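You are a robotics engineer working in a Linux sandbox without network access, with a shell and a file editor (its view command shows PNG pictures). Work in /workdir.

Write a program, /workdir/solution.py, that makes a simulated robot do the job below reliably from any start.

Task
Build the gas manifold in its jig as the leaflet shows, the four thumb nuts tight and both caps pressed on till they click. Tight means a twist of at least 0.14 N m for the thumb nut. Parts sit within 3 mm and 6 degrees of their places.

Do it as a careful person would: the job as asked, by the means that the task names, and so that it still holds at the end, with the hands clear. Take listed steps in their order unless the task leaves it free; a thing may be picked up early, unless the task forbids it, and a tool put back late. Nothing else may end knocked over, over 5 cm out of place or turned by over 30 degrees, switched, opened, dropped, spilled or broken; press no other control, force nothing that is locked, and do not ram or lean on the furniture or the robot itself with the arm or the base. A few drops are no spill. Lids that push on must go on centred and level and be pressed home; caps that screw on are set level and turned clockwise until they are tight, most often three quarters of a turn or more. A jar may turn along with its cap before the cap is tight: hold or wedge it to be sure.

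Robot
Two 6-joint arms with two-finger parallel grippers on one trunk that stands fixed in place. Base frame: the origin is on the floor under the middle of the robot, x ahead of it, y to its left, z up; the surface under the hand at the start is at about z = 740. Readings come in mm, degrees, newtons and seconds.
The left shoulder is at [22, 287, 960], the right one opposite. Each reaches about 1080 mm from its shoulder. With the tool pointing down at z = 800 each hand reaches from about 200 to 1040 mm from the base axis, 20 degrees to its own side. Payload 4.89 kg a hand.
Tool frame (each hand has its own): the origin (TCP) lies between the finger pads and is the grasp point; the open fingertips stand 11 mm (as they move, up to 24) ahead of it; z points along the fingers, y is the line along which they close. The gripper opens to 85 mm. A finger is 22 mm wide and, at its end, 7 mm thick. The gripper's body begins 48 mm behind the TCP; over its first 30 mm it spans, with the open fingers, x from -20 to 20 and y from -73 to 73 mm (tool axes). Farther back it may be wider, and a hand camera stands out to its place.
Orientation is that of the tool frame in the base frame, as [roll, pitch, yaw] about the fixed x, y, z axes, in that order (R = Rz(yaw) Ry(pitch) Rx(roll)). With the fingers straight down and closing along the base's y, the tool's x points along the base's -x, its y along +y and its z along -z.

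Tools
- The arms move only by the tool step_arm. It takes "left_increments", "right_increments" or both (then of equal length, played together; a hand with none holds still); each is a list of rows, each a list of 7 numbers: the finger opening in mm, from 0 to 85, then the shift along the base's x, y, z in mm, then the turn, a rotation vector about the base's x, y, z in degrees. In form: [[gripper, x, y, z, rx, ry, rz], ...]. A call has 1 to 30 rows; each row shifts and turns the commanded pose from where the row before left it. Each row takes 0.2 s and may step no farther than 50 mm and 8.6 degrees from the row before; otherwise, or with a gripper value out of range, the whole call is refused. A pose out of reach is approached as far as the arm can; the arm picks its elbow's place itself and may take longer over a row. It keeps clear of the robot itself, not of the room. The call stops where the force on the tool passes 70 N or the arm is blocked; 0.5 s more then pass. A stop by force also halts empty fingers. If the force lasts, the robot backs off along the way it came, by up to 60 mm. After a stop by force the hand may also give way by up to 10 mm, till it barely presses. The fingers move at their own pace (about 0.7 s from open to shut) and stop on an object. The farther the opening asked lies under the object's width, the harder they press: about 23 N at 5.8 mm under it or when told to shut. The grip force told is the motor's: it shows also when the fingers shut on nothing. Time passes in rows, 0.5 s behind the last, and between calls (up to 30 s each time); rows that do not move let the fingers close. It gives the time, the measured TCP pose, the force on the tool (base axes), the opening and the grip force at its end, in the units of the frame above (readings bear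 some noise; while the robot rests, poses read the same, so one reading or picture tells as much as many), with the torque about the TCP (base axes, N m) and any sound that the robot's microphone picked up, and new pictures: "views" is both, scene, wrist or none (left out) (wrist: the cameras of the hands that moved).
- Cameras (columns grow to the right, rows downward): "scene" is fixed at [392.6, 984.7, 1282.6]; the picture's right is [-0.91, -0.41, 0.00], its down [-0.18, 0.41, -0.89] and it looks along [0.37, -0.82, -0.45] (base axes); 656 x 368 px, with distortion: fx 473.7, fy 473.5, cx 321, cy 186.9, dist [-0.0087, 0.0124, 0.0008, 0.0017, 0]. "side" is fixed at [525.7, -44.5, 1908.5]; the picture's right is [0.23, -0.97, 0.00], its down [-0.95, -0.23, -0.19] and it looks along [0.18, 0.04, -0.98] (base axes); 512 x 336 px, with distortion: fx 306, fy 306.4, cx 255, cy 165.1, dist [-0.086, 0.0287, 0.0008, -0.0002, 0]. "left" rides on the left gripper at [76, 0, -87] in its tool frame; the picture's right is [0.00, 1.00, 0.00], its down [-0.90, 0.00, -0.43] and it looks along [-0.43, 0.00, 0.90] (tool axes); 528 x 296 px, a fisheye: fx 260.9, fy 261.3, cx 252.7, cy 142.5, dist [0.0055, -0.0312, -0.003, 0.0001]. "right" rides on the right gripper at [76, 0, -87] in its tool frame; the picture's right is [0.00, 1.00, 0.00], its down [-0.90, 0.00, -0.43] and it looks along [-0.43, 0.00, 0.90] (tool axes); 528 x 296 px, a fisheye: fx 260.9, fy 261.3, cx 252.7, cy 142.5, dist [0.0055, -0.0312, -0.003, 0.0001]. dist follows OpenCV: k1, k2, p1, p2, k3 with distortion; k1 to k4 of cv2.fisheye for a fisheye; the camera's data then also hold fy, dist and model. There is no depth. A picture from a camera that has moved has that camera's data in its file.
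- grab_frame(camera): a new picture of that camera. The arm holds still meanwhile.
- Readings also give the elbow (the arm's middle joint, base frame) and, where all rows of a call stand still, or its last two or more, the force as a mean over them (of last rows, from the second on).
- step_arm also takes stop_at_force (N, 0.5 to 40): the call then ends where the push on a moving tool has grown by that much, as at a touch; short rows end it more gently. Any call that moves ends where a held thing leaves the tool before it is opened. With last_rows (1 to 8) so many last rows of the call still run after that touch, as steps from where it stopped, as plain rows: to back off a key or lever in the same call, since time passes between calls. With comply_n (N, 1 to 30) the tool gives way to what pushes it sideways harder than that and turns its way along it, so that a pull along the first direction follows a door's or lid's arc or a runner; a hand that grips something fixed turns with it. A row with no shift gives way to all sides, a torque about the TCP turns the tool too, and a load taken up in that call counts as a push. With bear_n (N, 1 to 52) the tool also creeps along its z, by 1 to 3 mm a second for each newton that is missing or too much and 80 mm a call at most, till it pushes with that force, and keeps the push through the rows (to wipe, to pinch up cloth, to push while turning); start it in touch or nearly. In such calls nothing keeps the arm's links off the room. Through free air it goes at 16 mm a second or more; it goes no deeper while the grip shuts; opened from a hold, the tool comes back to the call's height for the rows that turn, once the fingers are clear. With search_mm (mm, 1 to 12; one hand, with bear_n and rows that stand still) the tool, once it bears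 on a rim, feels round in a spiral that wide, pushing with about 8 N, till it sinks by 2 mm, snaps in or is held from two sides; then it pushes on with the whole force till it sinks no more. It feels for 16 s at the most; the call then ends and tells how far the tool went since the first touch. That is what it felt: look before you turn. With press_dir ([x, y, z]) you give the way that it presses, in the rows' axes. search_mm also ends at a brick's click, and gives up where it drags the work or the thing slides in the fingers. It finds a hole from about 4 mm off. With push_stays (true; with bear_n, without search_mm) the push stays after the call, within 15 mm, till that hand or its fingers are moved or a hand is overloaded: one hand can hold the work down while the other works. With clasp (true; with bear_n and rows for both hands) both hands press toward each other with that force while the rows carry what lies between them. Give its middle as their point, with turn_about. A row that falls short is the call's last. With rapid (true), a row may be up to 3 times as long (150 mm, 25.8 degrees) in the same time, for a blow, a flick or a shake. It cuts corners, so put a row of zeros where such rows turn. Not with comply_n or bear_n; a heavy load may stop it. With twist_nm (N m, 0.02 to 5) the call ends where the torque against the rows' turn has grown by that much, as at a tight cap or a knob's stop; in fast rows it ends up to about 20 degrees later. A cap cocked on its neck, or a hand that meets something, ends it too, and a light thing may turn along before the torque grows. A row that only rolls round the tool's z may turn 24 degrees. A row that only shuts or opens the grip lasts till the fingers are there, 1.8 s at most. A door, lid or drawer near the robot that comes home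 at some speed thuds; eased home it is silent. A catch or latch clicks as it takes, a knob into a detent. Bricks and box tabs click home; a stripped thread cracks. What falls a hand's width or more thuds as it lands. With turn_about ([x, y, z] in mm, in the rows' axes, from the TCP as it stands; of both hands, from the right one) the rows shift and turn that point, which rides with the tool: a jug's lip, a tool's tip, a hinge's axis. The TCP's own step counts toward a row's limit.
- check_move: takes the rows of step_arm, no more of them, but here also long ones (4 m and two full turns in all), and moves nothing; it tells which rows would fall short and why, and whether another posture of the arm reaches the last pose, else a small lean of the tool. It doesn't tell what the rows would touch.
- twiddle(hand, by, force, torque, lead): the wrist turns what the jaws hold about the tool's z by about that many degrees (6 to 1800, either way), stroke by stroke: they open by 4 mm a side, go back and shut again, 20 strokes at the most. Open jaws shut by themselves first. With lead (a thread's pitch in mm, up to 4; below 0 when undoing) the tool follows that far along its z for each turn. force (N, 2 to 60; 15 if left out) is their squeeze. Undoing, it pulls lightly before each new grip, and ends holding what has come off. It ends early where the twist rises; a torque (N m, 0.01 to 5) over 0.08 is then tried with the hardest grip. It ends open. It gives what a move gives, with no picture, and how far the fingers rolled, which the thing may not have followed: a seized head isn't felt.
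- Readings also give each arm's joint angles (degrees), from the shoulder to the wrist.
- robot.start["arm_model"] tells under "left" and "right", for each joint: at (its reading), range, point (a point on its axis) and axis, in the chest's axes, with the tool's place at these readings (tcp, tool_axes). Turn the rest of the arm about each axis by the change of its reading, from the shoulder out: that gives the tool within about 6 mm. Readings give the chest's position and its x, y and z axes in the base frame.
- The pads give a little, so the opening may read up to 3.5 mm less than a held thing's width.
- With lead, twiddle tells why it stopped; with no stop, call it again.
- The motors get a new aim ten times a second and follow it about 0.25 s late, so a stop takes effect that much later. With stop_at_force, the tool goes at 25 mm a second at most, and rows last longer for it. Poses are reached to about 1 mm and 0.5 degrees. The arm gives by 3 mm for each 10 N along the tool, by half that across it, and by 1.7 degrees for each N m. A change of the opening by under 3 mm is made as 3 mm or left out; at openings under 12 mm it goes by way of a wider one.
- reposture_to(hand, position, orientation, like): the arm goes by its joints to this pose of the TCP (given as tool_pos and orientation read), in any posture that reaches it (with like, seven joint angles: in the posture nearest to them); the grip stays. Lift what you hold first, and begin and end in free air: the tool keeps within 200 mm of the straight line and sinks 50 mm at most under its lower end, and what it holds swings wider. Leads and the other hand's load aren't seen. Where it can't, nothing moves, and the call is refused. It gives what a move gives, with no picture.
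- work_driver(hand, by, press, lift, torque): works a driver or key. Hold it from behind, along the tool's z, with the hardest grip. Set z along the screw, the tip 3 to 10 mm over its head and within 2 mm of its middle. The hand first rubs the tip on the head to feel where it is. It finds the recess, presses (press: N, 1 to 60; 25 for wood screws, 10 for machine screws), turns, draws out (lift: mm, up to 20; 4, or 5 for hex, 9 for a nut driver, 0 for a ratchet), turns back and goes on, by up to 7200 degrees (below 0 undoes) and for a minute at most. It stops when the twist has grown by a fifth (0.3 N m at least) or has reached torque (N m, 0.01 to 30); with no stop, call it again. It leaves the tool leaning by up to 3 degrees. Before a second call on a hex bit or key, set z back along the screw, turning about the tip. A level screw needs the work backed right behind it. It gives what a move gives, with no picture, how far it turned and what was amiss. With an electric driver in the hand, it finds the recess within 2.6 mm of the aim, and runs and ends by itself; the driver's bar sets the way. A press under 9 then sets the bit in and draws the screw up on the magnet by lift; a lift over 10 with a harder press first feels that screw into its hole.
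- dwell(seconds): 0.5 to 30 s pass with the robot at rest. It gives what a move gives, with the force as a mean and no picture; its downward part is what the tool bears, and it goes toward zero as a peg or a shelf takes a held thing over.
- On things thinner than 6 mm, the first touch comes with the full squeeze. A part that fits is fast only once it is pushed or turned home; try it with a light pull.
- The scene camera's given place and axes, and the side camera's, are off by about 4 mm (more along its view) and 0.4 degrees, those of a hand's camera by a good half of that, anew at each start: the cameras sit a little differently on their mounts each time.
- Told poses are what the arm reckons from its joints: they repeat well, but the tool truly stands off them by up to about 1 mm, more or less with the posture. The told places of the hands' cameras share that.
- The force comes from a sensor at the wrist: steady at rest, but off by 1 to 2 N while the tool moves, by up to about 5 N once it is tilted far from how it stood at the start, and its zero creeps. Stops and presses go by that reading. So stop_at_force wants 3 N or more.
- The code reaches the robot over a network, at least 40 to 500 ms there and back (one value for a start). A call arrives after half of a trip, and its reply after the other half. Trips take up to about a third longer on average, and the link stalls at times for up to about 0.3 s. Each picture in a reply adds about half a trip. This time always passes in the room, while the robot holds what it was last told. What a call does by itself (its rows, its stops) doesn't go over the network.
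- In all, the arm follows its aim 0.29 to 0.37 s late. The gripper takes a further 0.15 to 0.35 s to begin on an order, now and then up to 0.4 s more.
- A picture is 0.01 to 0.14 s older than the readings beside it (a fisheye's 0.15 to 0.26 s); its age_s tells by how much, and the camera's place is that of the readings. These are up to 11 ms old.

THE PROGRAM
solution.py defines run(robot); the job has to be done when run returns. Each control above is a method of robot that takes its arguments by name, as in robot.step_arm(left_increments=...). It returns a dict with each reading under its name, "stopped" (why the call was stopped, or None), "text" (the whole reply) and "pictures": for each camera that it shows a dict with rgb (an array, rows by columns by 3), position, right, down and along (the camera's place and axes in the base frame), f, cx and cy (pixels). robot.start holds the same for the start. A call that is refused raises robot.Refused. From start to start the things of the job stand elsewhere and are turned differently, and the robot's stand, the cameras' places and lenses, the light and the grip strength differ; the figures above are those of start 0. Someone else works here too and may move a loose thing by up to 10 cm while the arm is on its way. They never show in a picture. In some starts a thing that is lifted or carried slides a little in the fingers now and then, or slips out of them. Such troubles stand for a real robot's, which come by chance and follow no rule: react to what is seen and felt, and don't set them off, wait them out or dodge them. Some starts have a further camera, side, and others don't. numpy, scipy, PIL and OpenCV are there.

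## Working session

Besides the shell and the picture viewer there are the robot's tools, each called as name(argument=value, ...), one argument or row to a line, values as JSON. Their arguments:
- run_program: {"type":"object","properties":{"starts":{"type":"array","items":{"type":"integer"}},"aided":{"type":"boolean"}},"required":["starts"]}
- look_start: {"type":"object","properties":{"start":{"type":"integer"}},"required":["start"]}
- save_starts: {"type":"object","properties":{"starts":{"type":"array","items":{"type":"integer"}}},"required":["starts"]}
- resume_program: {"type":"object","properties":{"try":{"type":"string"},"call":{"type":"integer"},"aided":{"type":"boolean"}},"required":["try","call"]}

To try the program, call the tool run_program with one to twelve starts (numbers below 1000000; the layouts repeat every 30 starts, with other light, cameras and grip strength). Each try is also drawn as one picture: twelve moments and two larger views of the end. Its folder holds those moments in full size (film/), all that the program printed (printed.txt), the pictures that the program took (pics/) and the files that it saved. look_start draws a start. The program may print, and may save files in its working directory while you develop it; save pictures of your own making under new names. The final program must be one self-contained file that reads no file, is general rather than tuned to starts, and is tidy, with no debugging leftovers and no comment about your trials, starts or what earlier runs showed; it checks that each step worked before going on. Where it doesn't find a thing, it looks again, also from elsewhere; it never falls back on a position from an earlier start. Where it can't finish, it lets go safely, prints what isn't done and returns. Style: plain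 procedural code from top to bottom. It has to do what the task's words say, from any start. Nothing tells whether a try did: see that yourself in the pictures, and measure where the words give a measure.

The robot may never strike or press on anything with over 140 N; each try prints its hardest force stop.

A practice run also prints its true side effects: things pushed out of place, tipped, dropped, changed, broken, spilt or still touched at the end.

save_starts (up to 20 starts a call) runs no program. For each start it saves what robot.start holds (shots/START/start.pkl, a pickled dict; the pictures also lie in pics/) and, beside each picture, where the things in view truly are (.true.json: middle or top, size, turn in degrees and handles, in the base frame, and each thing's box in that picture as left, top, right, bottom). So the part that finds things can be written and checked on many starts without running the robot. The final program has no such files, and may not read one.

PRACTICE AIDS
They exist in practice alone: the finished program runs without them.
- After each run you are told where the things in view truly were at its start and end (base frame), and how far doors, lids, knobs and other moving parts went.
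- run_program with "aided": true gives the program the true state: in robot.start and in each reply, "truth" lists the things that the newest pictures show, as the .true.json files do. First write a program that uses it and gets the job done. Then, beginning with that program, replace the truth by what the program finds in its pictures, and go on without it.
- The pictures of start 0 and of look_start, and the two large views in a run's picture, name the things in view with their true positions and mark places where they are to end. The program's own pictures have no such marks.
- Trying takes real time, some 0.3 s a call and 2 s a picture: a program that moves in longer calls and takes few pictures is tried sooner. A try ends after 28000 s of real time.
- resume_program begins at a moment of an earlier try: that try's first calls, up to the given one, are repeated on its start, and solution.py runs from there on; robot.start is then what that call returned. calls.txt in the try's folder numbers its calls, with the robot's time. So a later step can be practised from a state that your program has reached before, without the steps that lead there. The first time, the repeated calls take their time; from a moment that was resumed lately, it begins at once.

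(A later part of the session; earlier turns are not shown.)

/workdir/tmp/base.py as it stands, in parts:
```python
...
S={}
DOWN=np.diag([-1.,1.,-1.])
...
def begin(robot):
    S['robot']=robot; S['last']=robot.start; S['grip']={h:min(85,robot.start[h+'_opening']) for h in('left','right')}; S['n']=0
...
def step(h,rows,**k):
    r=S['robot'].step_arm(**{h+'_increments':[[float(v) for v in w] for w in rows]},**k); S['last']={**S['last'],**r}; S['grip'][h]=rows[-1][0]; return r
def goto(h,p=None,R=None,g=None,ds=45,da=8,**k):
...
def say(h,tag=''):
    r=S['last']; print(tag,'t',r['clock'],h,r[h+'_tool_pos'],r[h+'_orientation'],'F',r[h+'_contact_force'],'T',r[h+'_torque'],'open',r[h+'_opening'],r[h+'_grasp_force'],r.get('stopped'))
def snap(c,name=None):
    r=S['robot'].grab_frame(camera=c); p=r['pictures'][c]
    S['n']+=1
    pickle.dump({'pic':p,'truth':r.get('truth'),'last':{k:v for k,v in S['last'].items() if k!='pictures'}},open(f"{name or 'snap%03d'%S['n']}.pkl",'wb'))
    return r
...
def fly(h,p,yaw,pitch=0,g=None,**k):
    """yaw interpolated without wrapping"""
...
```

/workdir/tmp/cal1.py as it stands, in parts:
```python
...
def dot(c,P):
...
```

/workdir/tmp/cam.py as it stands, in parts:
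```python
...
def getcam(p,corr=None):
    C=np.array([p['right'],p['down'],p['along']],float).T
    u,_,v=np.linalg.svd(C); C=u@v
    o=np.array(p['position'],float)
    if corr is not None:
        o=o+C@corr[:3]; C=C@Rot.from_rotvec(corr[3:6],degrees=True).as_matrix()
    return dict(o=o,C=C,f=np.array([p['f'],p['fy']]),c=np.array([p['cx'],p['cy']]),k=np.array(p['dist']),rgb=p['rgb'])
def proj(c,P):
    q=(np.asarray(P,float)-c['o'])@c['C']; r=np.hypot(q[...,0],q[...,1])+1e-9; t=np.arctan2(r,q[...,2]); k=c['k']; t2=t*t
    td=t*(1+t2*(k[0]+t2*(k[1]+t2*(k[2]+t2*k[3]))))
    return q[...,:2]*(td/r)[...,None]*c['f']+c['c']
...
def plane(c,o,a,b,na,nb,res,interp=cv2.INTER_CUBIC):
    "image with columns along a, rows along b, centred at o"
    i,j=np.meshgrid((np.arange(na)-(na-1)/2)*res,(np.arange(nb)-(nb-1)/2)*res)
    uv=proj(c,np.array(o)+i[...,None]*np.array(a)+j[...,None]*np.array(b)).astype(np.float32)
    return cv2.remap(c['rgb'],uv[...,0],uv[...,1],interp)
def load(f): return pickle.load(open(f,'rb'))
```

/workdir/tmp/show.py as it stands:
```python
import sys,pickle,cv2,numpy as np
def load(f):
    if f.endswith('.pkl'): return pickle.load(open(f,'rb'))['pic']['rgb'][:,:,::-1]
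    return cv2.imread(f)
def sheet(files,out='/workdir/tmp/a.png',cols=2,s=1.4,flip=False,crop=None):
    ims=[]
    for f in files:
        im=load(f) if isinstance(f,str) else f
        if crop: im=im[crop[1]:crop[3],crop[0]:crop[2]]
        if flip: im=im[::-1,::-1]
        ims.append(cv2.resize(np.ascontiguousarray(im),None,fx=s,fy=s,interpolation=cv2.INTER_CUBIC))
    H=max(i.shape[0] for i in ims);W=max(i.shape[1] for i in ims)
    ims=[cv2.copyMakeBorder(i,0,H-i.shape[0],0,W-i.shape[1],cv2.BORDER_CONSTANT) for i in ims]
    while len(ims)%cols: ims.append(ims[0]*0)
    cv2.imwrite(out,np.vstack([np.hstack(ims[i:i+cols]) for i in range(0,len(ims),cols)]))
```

View /workdir/tmp/a.png

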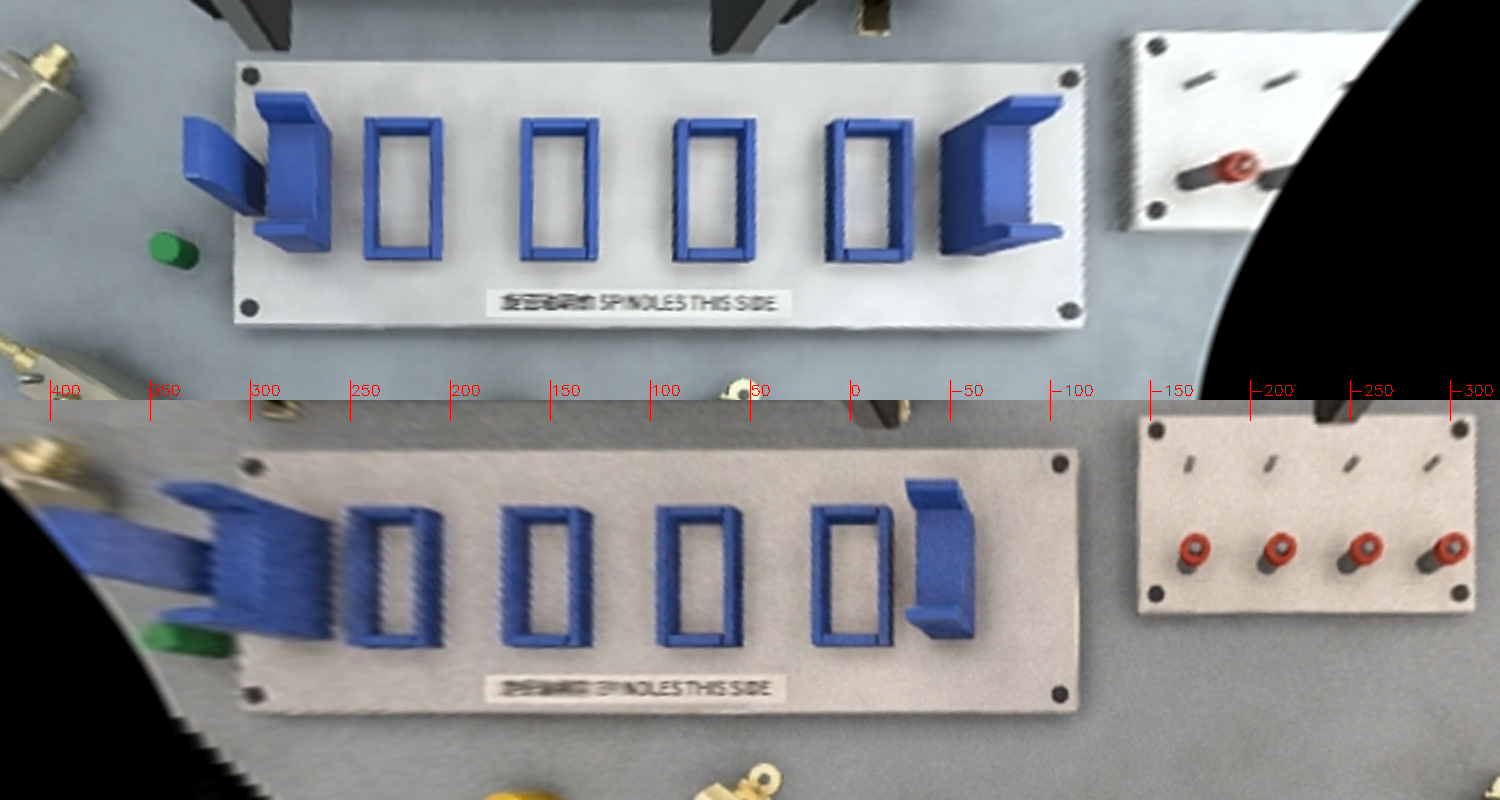

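```bash
cd /workdir/tmp; cat > cal2.py <<'E'
from cam import *
from cal1 import dot
import glob,os
np.set_printoptions(precision=2,suppress=True,linewidth=160)
P0=np.array([[864,299,750],[749,299,750],[864,-107,750],[749,-107,750],[881,-153,750],[799,-153,750],[881,-304,750],[799,-304,750.]])
files=sorted(glob.glob('../runs/005_start0/*.pkl'))
data=[]
for f in files:
    d=load(f); p=d['pic']; h=0 if abs(np.linalg.norm(np.array(d['last']['left_tool_pos'])-p['position'])-115.5)<3 else 1
    data.append((os.path.basename(f),h,p))
corr=np.zeros((2,6)); P=P0.copy()
for rnd in range(2):
    obs=[]
    for i,(n,h,p) in enumerate(data):
        c=getcam(p,corr[h])
        for k in range(8):
            if np.linalg.norm(P[k]-c['o'])>330: continue
            uv=dot(c,P[k])
            if uv is not None: obs.append((i,k,uv))
    def res(x):
        cs=[getcam(p,x[6*h:6*h+6]) for n,h,p in data]; Q=x[12:].reshape(8,3)
        return np.concatenate([proj(cs[i],Q[k])-uv for i,k,uv in obs])
    s=least_squares(res,np.r_[corr.ravel(),P.ravel()],loss='soft_l1',f_scale=.5); corr=s.x[:12].reshape(2,6); P=s.x[12:].reshape(8,3)
    r=res(s.x).reshape(-1,2); print(len(obs),np.sqrt((r**2).mean()),np.median(abs(r))); print(corr); print(P)
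for (i,k,uv),e in zip(obs,r):
    if np.abs(e).max()>.9: print(data[i][0],k,uv,e)
np.save('corr0.npy',corr)
for n,h,p in data[:1]:
  d=load('../runs/005_start0/'+n); L=d['last']; R=Rot.from_euler('xyz',L['left_orientation'],degrees=True).as_matrix(); c=getcam(p); print(R.T@(c['o']-L['left_tool_pos']),R.T@c['C'])
E
python3 cal2.py
```

```text
81 0.20123777474977464 0.11020345292951106
[[ 1.77  0.79  1.72 -0.14  0.22 -0.15]
 [ 3.47 -3.14 -1.21 -0.08  0.3   0.16]]
[[ 861.41  300.45  753.39]
 [ 747.25  300.52  753.4 ]
 [ 863.18 -100.25  752.77]
 [ 748.97 -100.29  752.71]
 [ 882.22 -148.33  748.66]
 [ 800.06 -148.3   748.65]
 [ 882.   -300.35  748.49]
 [ 800.05 -300.4   748.58]]
93 0.18588074058496418 0.13104069406831798
[[ 1.71  0.84  1.77 -0.12  0.22 -0.12]
 [ 3.35 -3.07 -1.29 -0.07  0.34  0.14]]
[[ 861.43  300.4   753.33]
 [ 747.25  300.48  753.48]
 [ 863.17 -100.23  752.88]
 [ 748.99 -100.26  752.8 ]
 [ 882.21 -148.28  748.76]
 [ 800.1  -148.28  748.71]
 [ 882.39 -300.55  748.67]
 [ 800.16 -300.4   748.67]]
[ 74.97   0.02 -88.17] [[-0.   -0.9  -0.43]
 [ 1.   -0.   -0.  ]
 [ 0.   -0.43  0.9 ]]
```

```bash
cd /workdir/tmp; cat > meas.py <<'E'
from cam import *
corr=np.load('/workdir/tmp/corr0.npy')
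def C(n,run='005_start0',corr=corr):
    d=load(f'/workdir/runs/{run}/{n}.pkl'); p=d['pic']; h=0 if abs(np.linalg.norm(np.array(d['last']['left_tool_pos'])-p['position'])-115.5)<3 else 1
    return getcam(p,corr[h])
def grid(c,o,a,b,wa,wb,s=8,tick=10,title=''):
    na,nb=int(wa*s)+1,int(wb*s)+1
    im=plane(c,o,a,b,na,nb,1/s)[:,:,::-1].copy(); ov=im.copy()
    for t in range(-int(wa/2//tick)*tick,int(wa/2)+1,tick):
        x=int(round((na-1)/2+t*s)); cv2.line(ov,(x,0),(x,nb),(0,0,255)); cv2.putText(im,str(t),(x+2,12),0,.4,(255,255,255));cv2.putText(ov,str(t),(x+2,12),0,.4,(255,255,255))
    for t in range(-int(wb/2//tick)*tick,int(wb/2)+1,tick):
        y=int(round((nb-1)/2-t*s)); cv2.line(ov,(0,y),(na,y),(0,0,255)); cv2.putText(im,str(t),(2,y-2),0,.4,(255,255,255));cv2.putText(ov,str(t),(2,y-2),0,.4,(255,255,255))
    im=cv2.addWeighted(im,.6,ov,.4,0); cv2.putText(im,title,(30,nb-6),0,.5,(0,255,255)); return im
def d(a): return np.array([np.cos(np.radians(a)),np.sin(np.radians(a)),0])
Z=np.array([0,0,1.])
E
python3 -c "
from meas import *
from show import sheet
o=np.array([707,381,760.])
ims=[grid(C('valve-31_45'),o,-d(59),-Z,110,56,7,title='valve mid plane z0=760'),
grid(C('valve-31_0'),o+6*Z,-d(59),-d(-31),110,56,7,title='valve top z=766'),
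grid(C('saddle52_48'),[690,65,750],d(-38),-Z,64,36,12,5,title='saddle mid z0=750'),
grid(C('saddle52_0'),[690,65,742],d(-38),-d(52),64,36,12,5,title='saddle z=742'),
grid(C('nut-13_48'),[661,-45,750],d(-103),-Z,64,36,12,5,title='nut z0=750'),
grid(C('tray0_45'),[814,-245,760],d(-90),-Z,64,36,12,5,title='seal z0=760'),
]
sheet(ims,'a.png',2,1)
"
```

```text
(no output)
```

View /workdir/tmp/a.png

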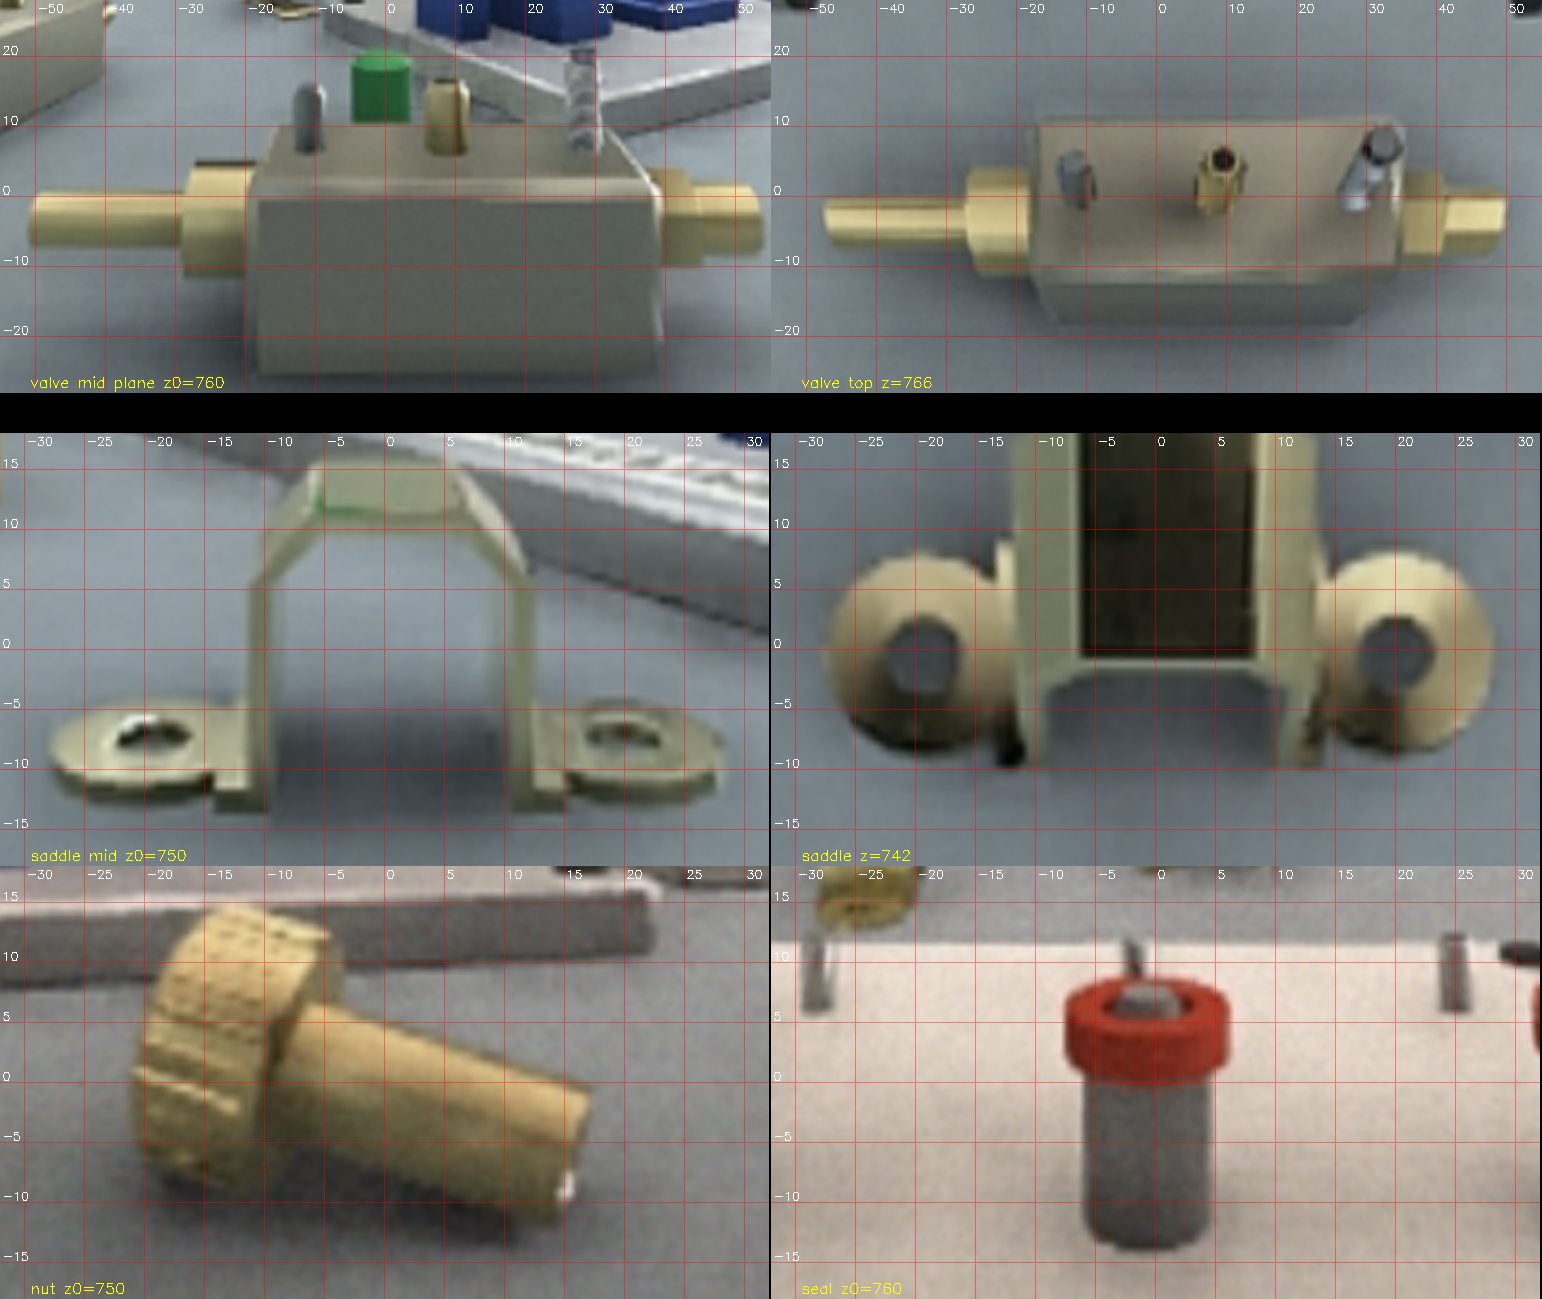

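```bash
cd /workdir/tmp; python3 -c "
from meas import *
from show import sheet
X=np.array([1.,0,0]);Y=np.array([0,1.,0])
ims=[grid(C('jig0_0'),[804.5,260,752],-Y,-X,128,90,6,title='jig z=752, y0=260'),
grid(C('jig0_0'),[804.5,260,759],-Y,-X,128,90,6,title='jig z=759'),
grid(C('jig0_40'),[804.5,260,780],-Y,-Z,128,76,6,title='jig x=804.5 z0=780'),
grid(C('jig90_40'),[804.5,265,780],X,-Z,128,76,6,title='jig y=265 z0=780'),
grid(C('pipeC'),[918,300,765],-Y,-Z,100,60,7.6,title='pipe y0=300 z0=765'),
grid(C('pipeD'),[912,-30,775],-Y,-Z,100,76,7.6,title='pipe y0=-30 z0=775'),
grid(C('pipeB'),[918,305,765],-X,-Z,100,60,7.6,title='pipe y=305 z0=765'),
grid(C('pipeA'),[918,300,741.5],-Y,-X,100,60,7.6,title='pipe z=741.5'),
]
sheet(ims,'a.png',2,1)
"
```

```text
(no output)
```

View /workdir/tmp/a.png

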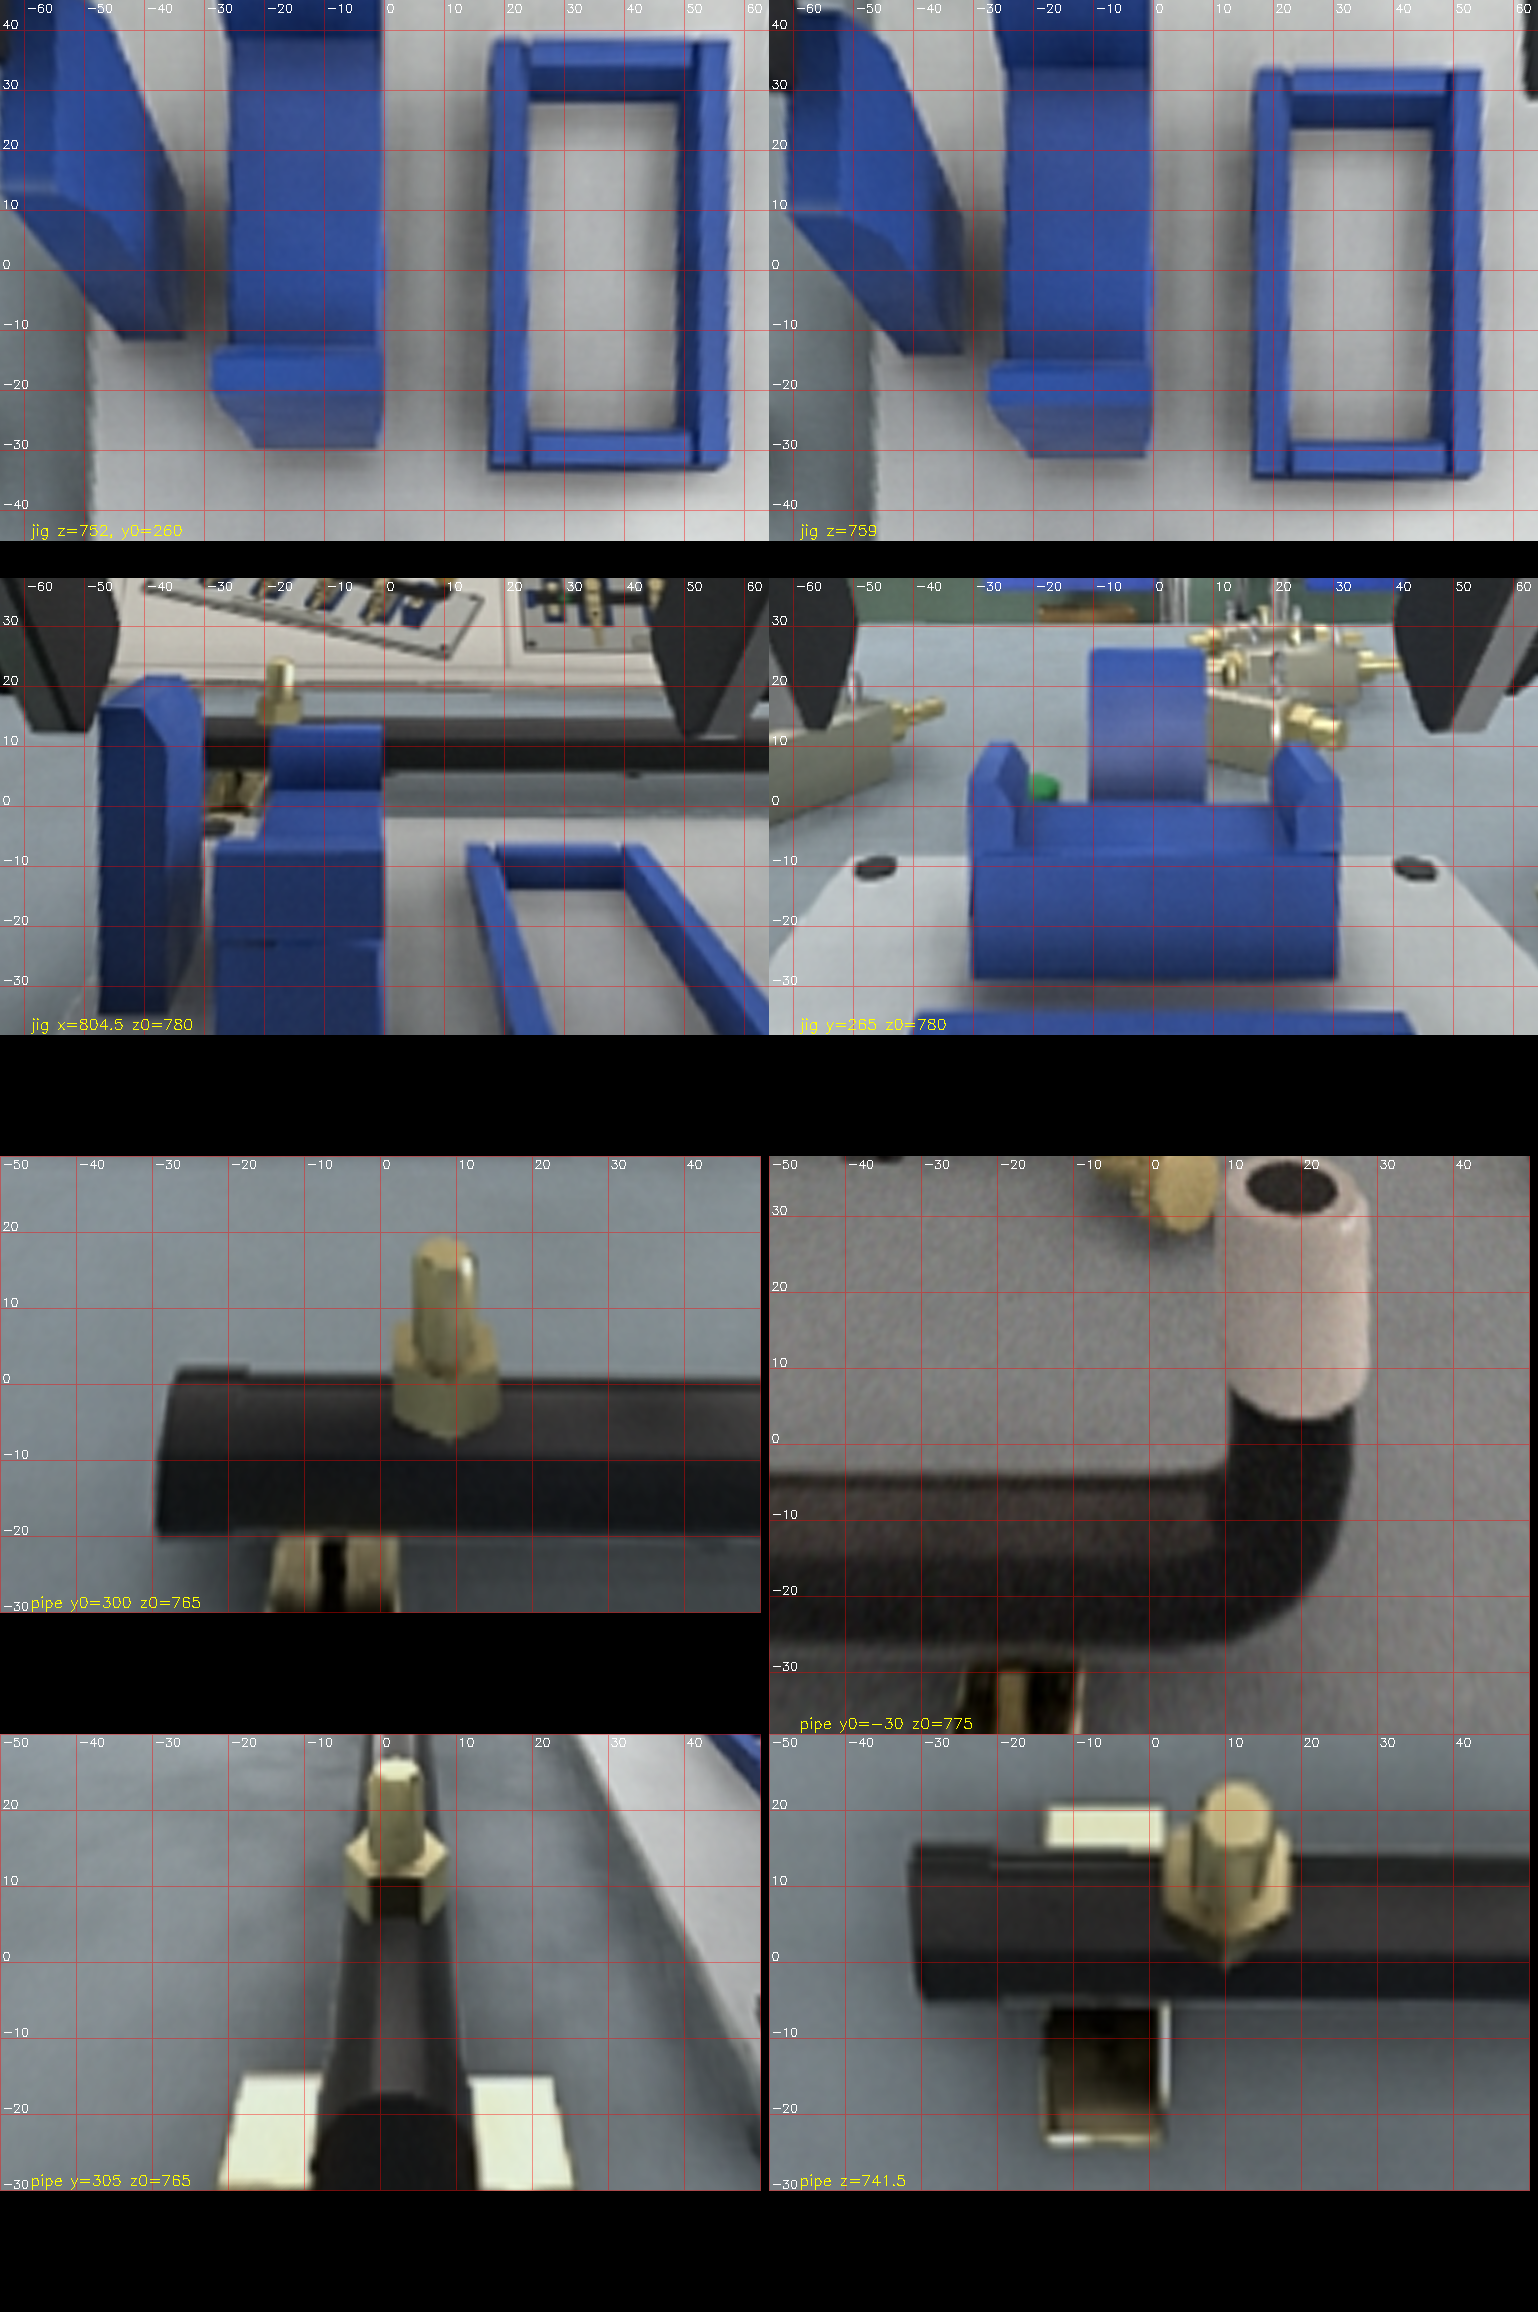

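```bash
cd /workdir; cat tmp/base.py > solution.py; cat >> solution.py <<'E'
def run(robot):
    t0=time.time()
    begin(robot)
    h='left'
    T=np.array([790,480,800.])
    fly(h,T,0,0); say(h,'arr')
    for i in range(2): step(h,[[85,0,0,0,0,0,0]]); say(h,'zero')
    for i in range(3): goto(h,T,DOWN); say(h,'corr')
    for i in range(4): step(h,[[85,.3,0,0,0,0,0]]); say(h,'+.3x')
    for i in range(4): step(h,[[85,0,-.3,0,0,0,0]]); say(h,'-.3y')
    for i in range(3): step(h,[[85,0,0,0,0,.3,0]]); say(h,'+.3ry')
    fly(h,[760,520,790],0,0); say(h,'arr')
    for i in range(3): goto(h,[760,520,790],DOWN); say(h,'corr')
    for g in (85,60,40,30,20,10,0):
        step(h,[[g,0,0,0,0,0,0]]); say(h,'g')
        snap(h,f'fing{g}')
        goto(h,[760,520,770],DOWN)
        r=step(h,[[g,0,0,-1.5,0,0,0]]*20,stop_at_force=4); say(h,'touch')
        S['last'].update(robot.dwell(seconds=.5)); say(h,'   dw')
        if g==20:
            print(r['text'])
            for i in range(2): step(h,[[g,0,0,0,0,0,0]]); say(h,'zero')
            for i in range(3): step(h,[[g,0,0,-1,0,0,0]]); say(h,'-1z')
            for i in range(3): step(h,[[g,0,0,1,0,0,0]]); say(h,'+1z')
        goto(h,[760,520,790],DOWN); say(h,'up')
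    print(robot.check_move(left_increments=[[0,400,0,0,0,0,0]]))
    print(time.time()-t0)
E
```

```text
(no output)
```

run_program(
  starts=[0],
)

```text
start 0: the program ran to its end; ended at 81 s after 72 calls; force stops 0; side effects: none; picture: runs/006_start0/film.png
truly, at the start (base frame, mm): manifold pipe middle [915.0, 134.0, 773.0], turned -91.0 degrees; stud valve middle [890.0, 501.0, 760.0], turned 97.0 degrees; pipe saddle middle [930.0, -370.0, 752.0], turned 107.0 degrees; stud valve middle [707.0, 381.0, 760.0], turned 149.0 degrees; pipe saddle middle [690.0, 65.0, 752.0], turned 52.0 degrees; stud valve middle [834.0, 422.0, 760.0], turned -132.0 degrees; spigot seal middle [814.0, -245.0, 764.0], turned -90.0 degrees; pipe saddle middle [948.0, -194.0, 752.0], turned 95.0 degrees; stud valve middle [889.0, 575.0, 760.0], turned 101.0 degrees; spigot seal middle [814.0, -285.0, 764.0], turned -90.0 degrees; pipe saddle middle [683.0, -322.0, 752.0], turned 62.0 degrees; thumb nut middle [1024.0, -151.0, 749.0], turned -48.0 degrees; thumb nut middle [1019.0, -24.0, 749.0], turned -29.0 degrees; thumb nut middle [661.0, -45.0, 749.0], turned 167.0 degrees; thumb nut middle [967.0, -264.0, 749.0], turned 38.0 degrees; inlet dust cap middle [686.0, 171.0, 749.0], turned 4.0 degrees
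truly, at the end (base frame, mm): manifold pipe middle [915.0, 134.0, 773.0], turned -91.0 degrees; stud valve middle [890.0, 501.0, 760.0], turned 97.0 degrees; spigot seal middle [814.0, -165.0, 764.0], turned -90.0 degrees; pipe saddle middle [930.0, -370.0, 752.0], turned 107.0 degrees; stud valve middle [707.0, 381.0, 760.0], turned 149.0 degrees; pipe saddle middle [690.0, 65.0, 752.0], turned 52.0 degrees; stud valve middle [834.0, 422.0, 760.0], turned -132.0 degrees; spigot seal middle [814.0, -245.0, 764.0], turned -90.0 degrees; pipe saddle middle [948.0, -194.0, 752.0], turned 95.0 degrees; stud valve middle [889.0, 575.0, 760.0], turned 101.0 degrees; spigot seal middle [814.0, -285.0, 764.0], turned -90.0 degrees; pipe saddle middle [683.0, -322.0, 752.0], turned 62.0 degrees; thumb nut middle [1024.0, -151.0, 749.0], turned -48.0 degrees; thumb nut middle [1019.0, -24.0, 749.0], turned -29.0 degrees; thumb nut middle [661.0, -45.0, 749.0], turned 167.0 degrees; thumb nut middle [967.0, -264.0, 749.0], turned 38.0 degrees
, 519.7, 764.1] [-180.0, 0.0, -179.9] F [-0.7, 0.1, 2.8] T [0.0, -0.04, 0.01] open 20.4 0.1 None
-1z t 61.9 left [760.1, 519.7, 764.1] [-180.0, 0.0, -179.9] F [-0.9, -0.2, 5.0] T [0.03, 0.03, 0.0] open 20.4 0.1 None
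-1z t 62.9 left [760.1, 519.7, 764.1] [-180.0, 0.0, -179.9] F [-1.6, -0.4, 7.0] T [0.01, 0.04, 0.04] open 20.4 0.0 None
+1z t 63.9 left [760.1, 519.7, 764.1] [-180.0, 0.0, -179.9] F [-1.5, -0.4, 5.3] T [0.04, -0.06, 0.02] open 20.4 0.0 None
+1z t 64.8 left [760.1, 519.7, 764.1] [-180.0, 0.0, -179.9] F [-0.4, 0.3, 3.1] T [-0.03, 0.0, 0.03] open 20.4 0.1 None
+1z t 65.8 left [760.1, 519.7, 764.1] [-180.0, 0.0, -179.9] F [0.0, 0.2, 0.6] T [-0.01, -0.03, 0.03] open 20.4 0.1 None
up t 66.8 left [759.3, 520.5, 789.5] [-180.0, 0.0, -179.9] F [-0.5, -0.1, -0.3] T [0.02, -0.08, -0.01] open 20.4 0.0 None
g t 68.0 left [759.4, 520.5, 789.6] [180.0, 0.0, 179.6] F [-0.1, -0.3, -0.2] T [0.04, -0.02, -0.01] open 10.3 0.1 None
touch t 71.3 left [760.1, 519.7, 764.0] [-180.0, 0.0, -179.9] F [-0.5, 0.0, 1.5] T [0.03, -0.07, 0.01] open 10.3 0.0 stopped in row 7 (left hand): the force on the tool changed by as much as was asked; the commanded pose now lies on the row's line, as far along as the tool got
   dw t 72.4 left [760.1, 519.8, 764.0] [-180.0, 0.0, -179.9] F [-0.7, -0.2, 0.4] T [0.04, -0.1, 0.01] open 10.3 0.1 None
up t 73.4 left [760.0, 519.5, 789.3] [-180.0, 0.1, -179.9] F [-0.3, 0.2, 0.3] T [0.0, -0.05, -0.04] open 10.3 0.2 None
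g t 74.8 left [760.1, 519.5, 789.3] [-180.0, 0.0, -179.9] F [0.1, 0.1, 0.0] T [0.01, -0.01, -0.03] open 0.0 15.8 None
touch t 78.2 left [759.9, 520.5, 763.7] [-180.0, 0.0, -179.9] F [0.0, 0.0, 1.2] T [0.04, 0.0, 0.0] open 0.0 16.5 stopped in row 7 (left hand): the force on the tool changed by as much as was asked; the commanded pose now lies on the row's line, as far along as the tool got
   dw t 79.3 left [759.9, 520.5, 763.7] [-180.0, 0.0, -179.9] F [0.0, -0.5, 0.8] T [0.08, -0.02, -0.01] open 0.0 16.4 None
up t 80.4 left [760.0, 519.7, 789.5] [-180.0, 0.0, -179.9] F [-0.2, -0.1, 0.1] T [0.01, -0.02, -0.02] open 0.0 15.7 None
{'stopped': None, 'text': 'left hand would fall short: row 1 (row 1: joint 3 at its end (1 is at the shoulder); short by 181.0 mm and 0.0 degrees; no clear posture reaches the last pose from here)', 'left hand would fall short': 'row 1 (row 1: joint 3 at its end (1 is at the shoulder); short by 181.0 mm and 0.0 degrees; no clear posture reaches the last pose from here)', 'pictures': {}}
89.88493609428406
```

```bash
cd /workdir; cut -c1-420 runs/006_start0/printed.txt | grep -v "^right\|^chest\|^left_" | sed 's/ left / /; s/ T \[[^]]*\]//'
```

```text
arr t 3.2 [790.2, 479.7, 799.7] [-179.9, -0.1, -179.9] F [-0.2, -0.2, -0.3] open 85.2 0.0 None
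zero t 4.2 [790.1, 479.3, 799.8] [180.0, 0.0, -179.9] F [-0.2, 0.1, -0.3] open 85.2 0.0 None
zero t 5.2 [790.1, 479.3, 799.8] [180.0, 0.0, -179.9] F [0.2, 0.2, -0.5] open 85.2 0.1 None
corr t 6.2 [790.7, 480.3, 799.8] [180.0, 0.0, -179.9] F [-0.7, -0.4, -0.2] open 85.2 0.1 None
corr t 7.2 [789.8, 480.2, 800.7] [180.0, 0.0, -179.9] F [0.0, 0.3, 0.0] open 85.2 0.0 None
corr t 8.1 [789.6, 479.9, 799.9] [180.0, 0.0, 179.6] F [0.0, 0.2, 0.0] open 85.2 0.0 None
+.3x t 9.2 [789.6, 479.9, 800.0] [180.0, 0.0, 179.6] F [-0.1, 0.3, 0.0] open 85.2 0.1 None
+.3x t 10.2 [789.6, 479.9, 799.9] [180.0, 0.0, 179.6] F [0.0, 0.0, 0.1] open 85.2 0.0 None
+.3x t 11.2 [791.3, 479.6, 800.0] [180.0, 0.0, 179.6] F [-0.4, 0.5, 0.2] open 85.2 0.1 None
+.3x t 12.2 [791.3, 479.6, 800.0] [180.0, 0.0, 179.6] F [-0.3, 0.3, 0.3] open 85.2 0.1 None
-.3y t 13.2 [791.3, 479.6, 800.0] [180.0, 0.0, 179.6] F [-0.2, 0.1, 0.4] open 85.2 0.0 None
-.3y t 14.2 [791.3, 479.6, 800.0] [180.0, 0.0, 179.6] F [-0.4, 0.1, 0.2] open 85.2 0.0 None
-.3y t 15.2 [791.3, 479.6, 800.0] [180.0, 0.0, 179.6] F [-0.3, 0.5, 0.3] open 85.2 0.1 None
-.3y t 16.2 [791.7, 478.7, 799.9] [180.0, 0.0, 179.6] F [-0.8, 0.2, 0.1] open 85.2 0.0 None
+.3ry t 17.1 [791.7, 478.7, 799.9] [180.0, 0.0, 179.6] F [-0.8, 0.0, 0.0] open 85.2 0.1 None
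+.3ry t 18.1 [790.6, 478.4, 799.9] [-179.8, -0.4, 179.6] F [-0.4, 0.1, 0.2] open 85.2 0.0 None
+.3ry t 19.1 [790.5, 478.4, 799.8] [-180.0, -1.1, 179.6] F [-0.1, 0.0, 0.5] open 85.2 0.1 None
arr t 20.3 [760.4, 519.9, 789.9] [-179.9, 0.1, -179.9] F [-0.1, 0.0, 0.5] open 85.2 0.1 None
corr t 21.3 [760.5, 519.9, 789.9] [180.0, 0.0, -179.9] F [-0.2, -0.3, 0.0] open 85.2 0.1 None
corr t 22.3 [759.3, 520.5, 789.9] [180.0, 0.0, -179.9] F [0.5, 0.3, 0.1] open 85.2 0.0 None
corr t 23.3 [760.5, 519.9, 790.2] [180.0, 0.0, -179.9] F [-0.4, -0.6, -0.2] open 85.2 0.1 None
g t 24.2 [760.4, 519.9, 790.2] [180.0, 0.0, -179.9] F [0.1, -0.1, -0.4] open 85.2 0.2 None
touch t 29.3 [760.3, 519.8, 750.5] [180.0, 0.0, 179.6] F [-0.7, -0.1, 1.0] open 85.2 0.1 stopped in row 16 (left hand): the force on the tool changed by as much as was asked; the commanded pose now lies on the row's line, as far along as the tool got
   dw t 30.4 [760.3, 519.8, 750.5] [180.0, 0.0, 179.6] F [-0.4, 0.2, 0.5] open 85.2 0.0 None
up t 31.5 [759.3, 520.2, 789.9] [180.0, 0.0, -179.9] F [-0.1, 0.0, -0.1] open 85.2 0.1 None
g t 32.9 [759.6, 519.9, 789.8] [180.0, 0.0, -179.9] F [-0.1, -0.1, -0.1] open 60.5 0.1 None
touch t 36.9 [759.6, 520.0, 758.7] [180.0, 0.0, -179.9] F [0.0, -0.1, 0.7] open 60.5 0.2 stopped in row 11 (left hand): the force on the tool changed by as much as was asked; the commanded pose now lies on the row's line, as far along as the tool got
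   dw t 38.0 [759.6, 520.0, 758.7] [180.0, 0.0, -179.9] F [0.3, 0.2, 0.1] open 60.5 0.0 None
up t 39.0 [760.4, 520.3, 789.8] [180.0, 0.0, -179.9] F [0.0, 0.4, 0.6] open 60.5 0.2 None
g t 40.4 [760.6, 520.3, 789.7] [180.0, 0.0, -179.9] F [0.0, 0.3, 0.3] open 40.3 0.1 None
touch t 43.7 [759.9, 519.8, 762.1] [180.0, 0.0, -179.9] F [-0.5, 0.4, 0.8] open 40.3 0.0 stopped in row 8 (left hand): the force on the tool changed by as much as was asked; the commanded pose now lies on the row's line, as far along as the tool got
   dw t 44.9 [760.0, 519.8, 762.1] [180.0, 0.0, -179.9] F [-0.2, 0.5, 0.2] open 40.3 0.0 None
up t 45.8 [759.9, 519.8, 790.2] [180.0, 0.0, 179.6] F [0.2, -0.5, -0.6] open 40.3 0.2 None
g t 47.2 [760.1, 519.8, 790.3] [180.0, 0.0, 179.6] F [0.3, -0.3, -0.6] open 30.5 0.1 None
touch t 50.3 [759.9, 520.6, 763.3] [-180.0, 0.0, -179.9] F [-0.6, -0.9, 1.3] open 30.5 0.0 stopped in row 6 (left hand): the force on the tool changed by as much as was asked; the commanded pose now lies on the row's line, as far along as the tool got
   dw t 51.4 [759.9, 520.6, 763.3] [-180.0, 0.0, -179.9] F [-0.6, -0.5, 0.6] open 30.5 0.1 None
up t 52.4 [760.1, 519.8, 789.7] [-180.0, 0.0, -179.9] F [-0.1, 0.0, -0.6] open 30.5 0.1 None
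g t 53.6 [760.2, 519.8, 789.7] [-180.0, 0.0, -179.9] F [0.3, 0.3, 0.0] open 20.4 0.1 None
touch t 56.8 [760.1, 519.7, 764.1] [-180.0, 0.0, -179.9] F [-0.1, 0.1, 0.7] open 20.4 0.0 stopped in row 7 (left hand): the force on the tool changed by as much as was asked; the commanded pose now lies on the row's line, as far along as the tool got
   dw t 57.9 [760.1, 519.8, 764.1] [-180.0, 0.0, -179.9] F [-0.4, 0.1, 0.7] open 20.4 0.0 None
clock: 56.8
left joints allow a turn about the tool's z of: [150.0, -190.0]
stopped in row 7 (left hand): the force on the tool changed by as much as was asked; the commanded pose now lies on the row's line, as far along as the tool got
zero t 58.9 [760.1, 519.7, 764.1] [-180.0, 0.0, -179.9] F [-0.3, 0.0, 0.5] open 20.4 0.1 None
zero t 59.9 [760.1, 519.7, 764.1] [-180.0, 0.0, -179.9] F [-0.1, 0.0, 0.6] open 20.4 0.0 None
-1z t 60.9 [760.1, 519.7, 764.1] [-180.0, 0.0, -179.9] F [-0.7, 0.1, 2.8] open 20.4 0.1 None
-1z t 61.9 [760.1, 519.7, 764.1] [-180.0, 0.0, -179.9] F [-0.9, -0.2, 5.0] open 20.4 0.1 None
-1z t 62.9 [760.1, 519.7, 764.1] [-180.0, 0.0, -179.9] F [-1.6, -0.4, 7.0] open 20.4 0.0 None
+1z t 63.9 [760.1, 519.7, 764.1] [-180.0, 0.0, -179.9] F [-1.5, -0.4, 5.3] open 20.4 0.0 None
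+1z t 64.8 [760.1, 519.7, 764.1] [-180.0, 0.0, -179.9] F [-0.4, 0.3, 3.1] open 20.4 0.1 None
+1z t 65.8 [760.1, 519.7, 764.1] [-180.0, 0.0, -179.9] F [0.0, 0.2, 0.6] open 20.4 0.1 None
up t 66.8 [759.3, 520.5, 789.5] [-180.0, 0.0, -179.9] F [-0.5, -0.1, -0.3] open 20.4 0.0 None
g t 68.0 [759.4, 520.5, 789.6] [180.0, 0.0, 179.6] F [-0.1, -0.3, -0.2] open 10.3 0.1 None
touch t 71.3 [760.1, 519.7, 764.0] [-180.0, 0.0, -179.9] F [-0.5, 0.0, 1.5] open 10.3 0.0 stopped in row 7 (left hand): the force on the tool changed by as much as was asked; the commanded pose now lies on the row's line, as far along as the tool got
   dw t 72.4 [760.1, 519.8, 764.0] [-180.0, 0.0, -179.9] F [-0.7, -0.2, 0.4] open 10.3 0.1 None
up t 73.4 [760.0, 519.5, 789.3] [-180.0, 0.1, -179.9] F [-0.3, 0.2, 0.3] open 10.3 0.2 None
g t 74.8 [760.1, 519.5, 789.3] [-180.0, 0.0, -179.9] F [0.1, 0.1, 0.0] open 0.0 15.8 None
touch t 78.2 [759.9, 520.5, 763.7] [-180.0, 0.0, -179.9] F [0.0, 0.0, 1.2] open 0.0 16.5 stopped in row 7 (left hand): the force on the tool changed by as much as was asked; the commanded pose now lies on the row's line, as far along as the tool got
   dw t 79.3 [759.9, 520.5, 763.7] [-180.0, 0.0, -179.9] F [0.0, -0.5, 0.8] open 0.0 16.4 None
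up t 80.4 [760.0, 519.7, 789.5] [-180.0, 0.0, -179.9] F [-0.2, -0.1, 0.1] open 0.0 15.7 None
{'stopped': None, 'text': 'left hand would fall short: row 1 (row 1: joint 3 at its end (1 is at the shoulder); short by 181.0 mm and 0.0 degrees; no clear posture reaches the last pose from here)', 'left hand would fall short': 'row 1 (row 1: joint 3 at its end (1 is at the shoulder); short by 181.0 mm and 0.0 degrees; no clear posture reaches the last pose from here)', 'pictures': {}}
89.88493609428406
```

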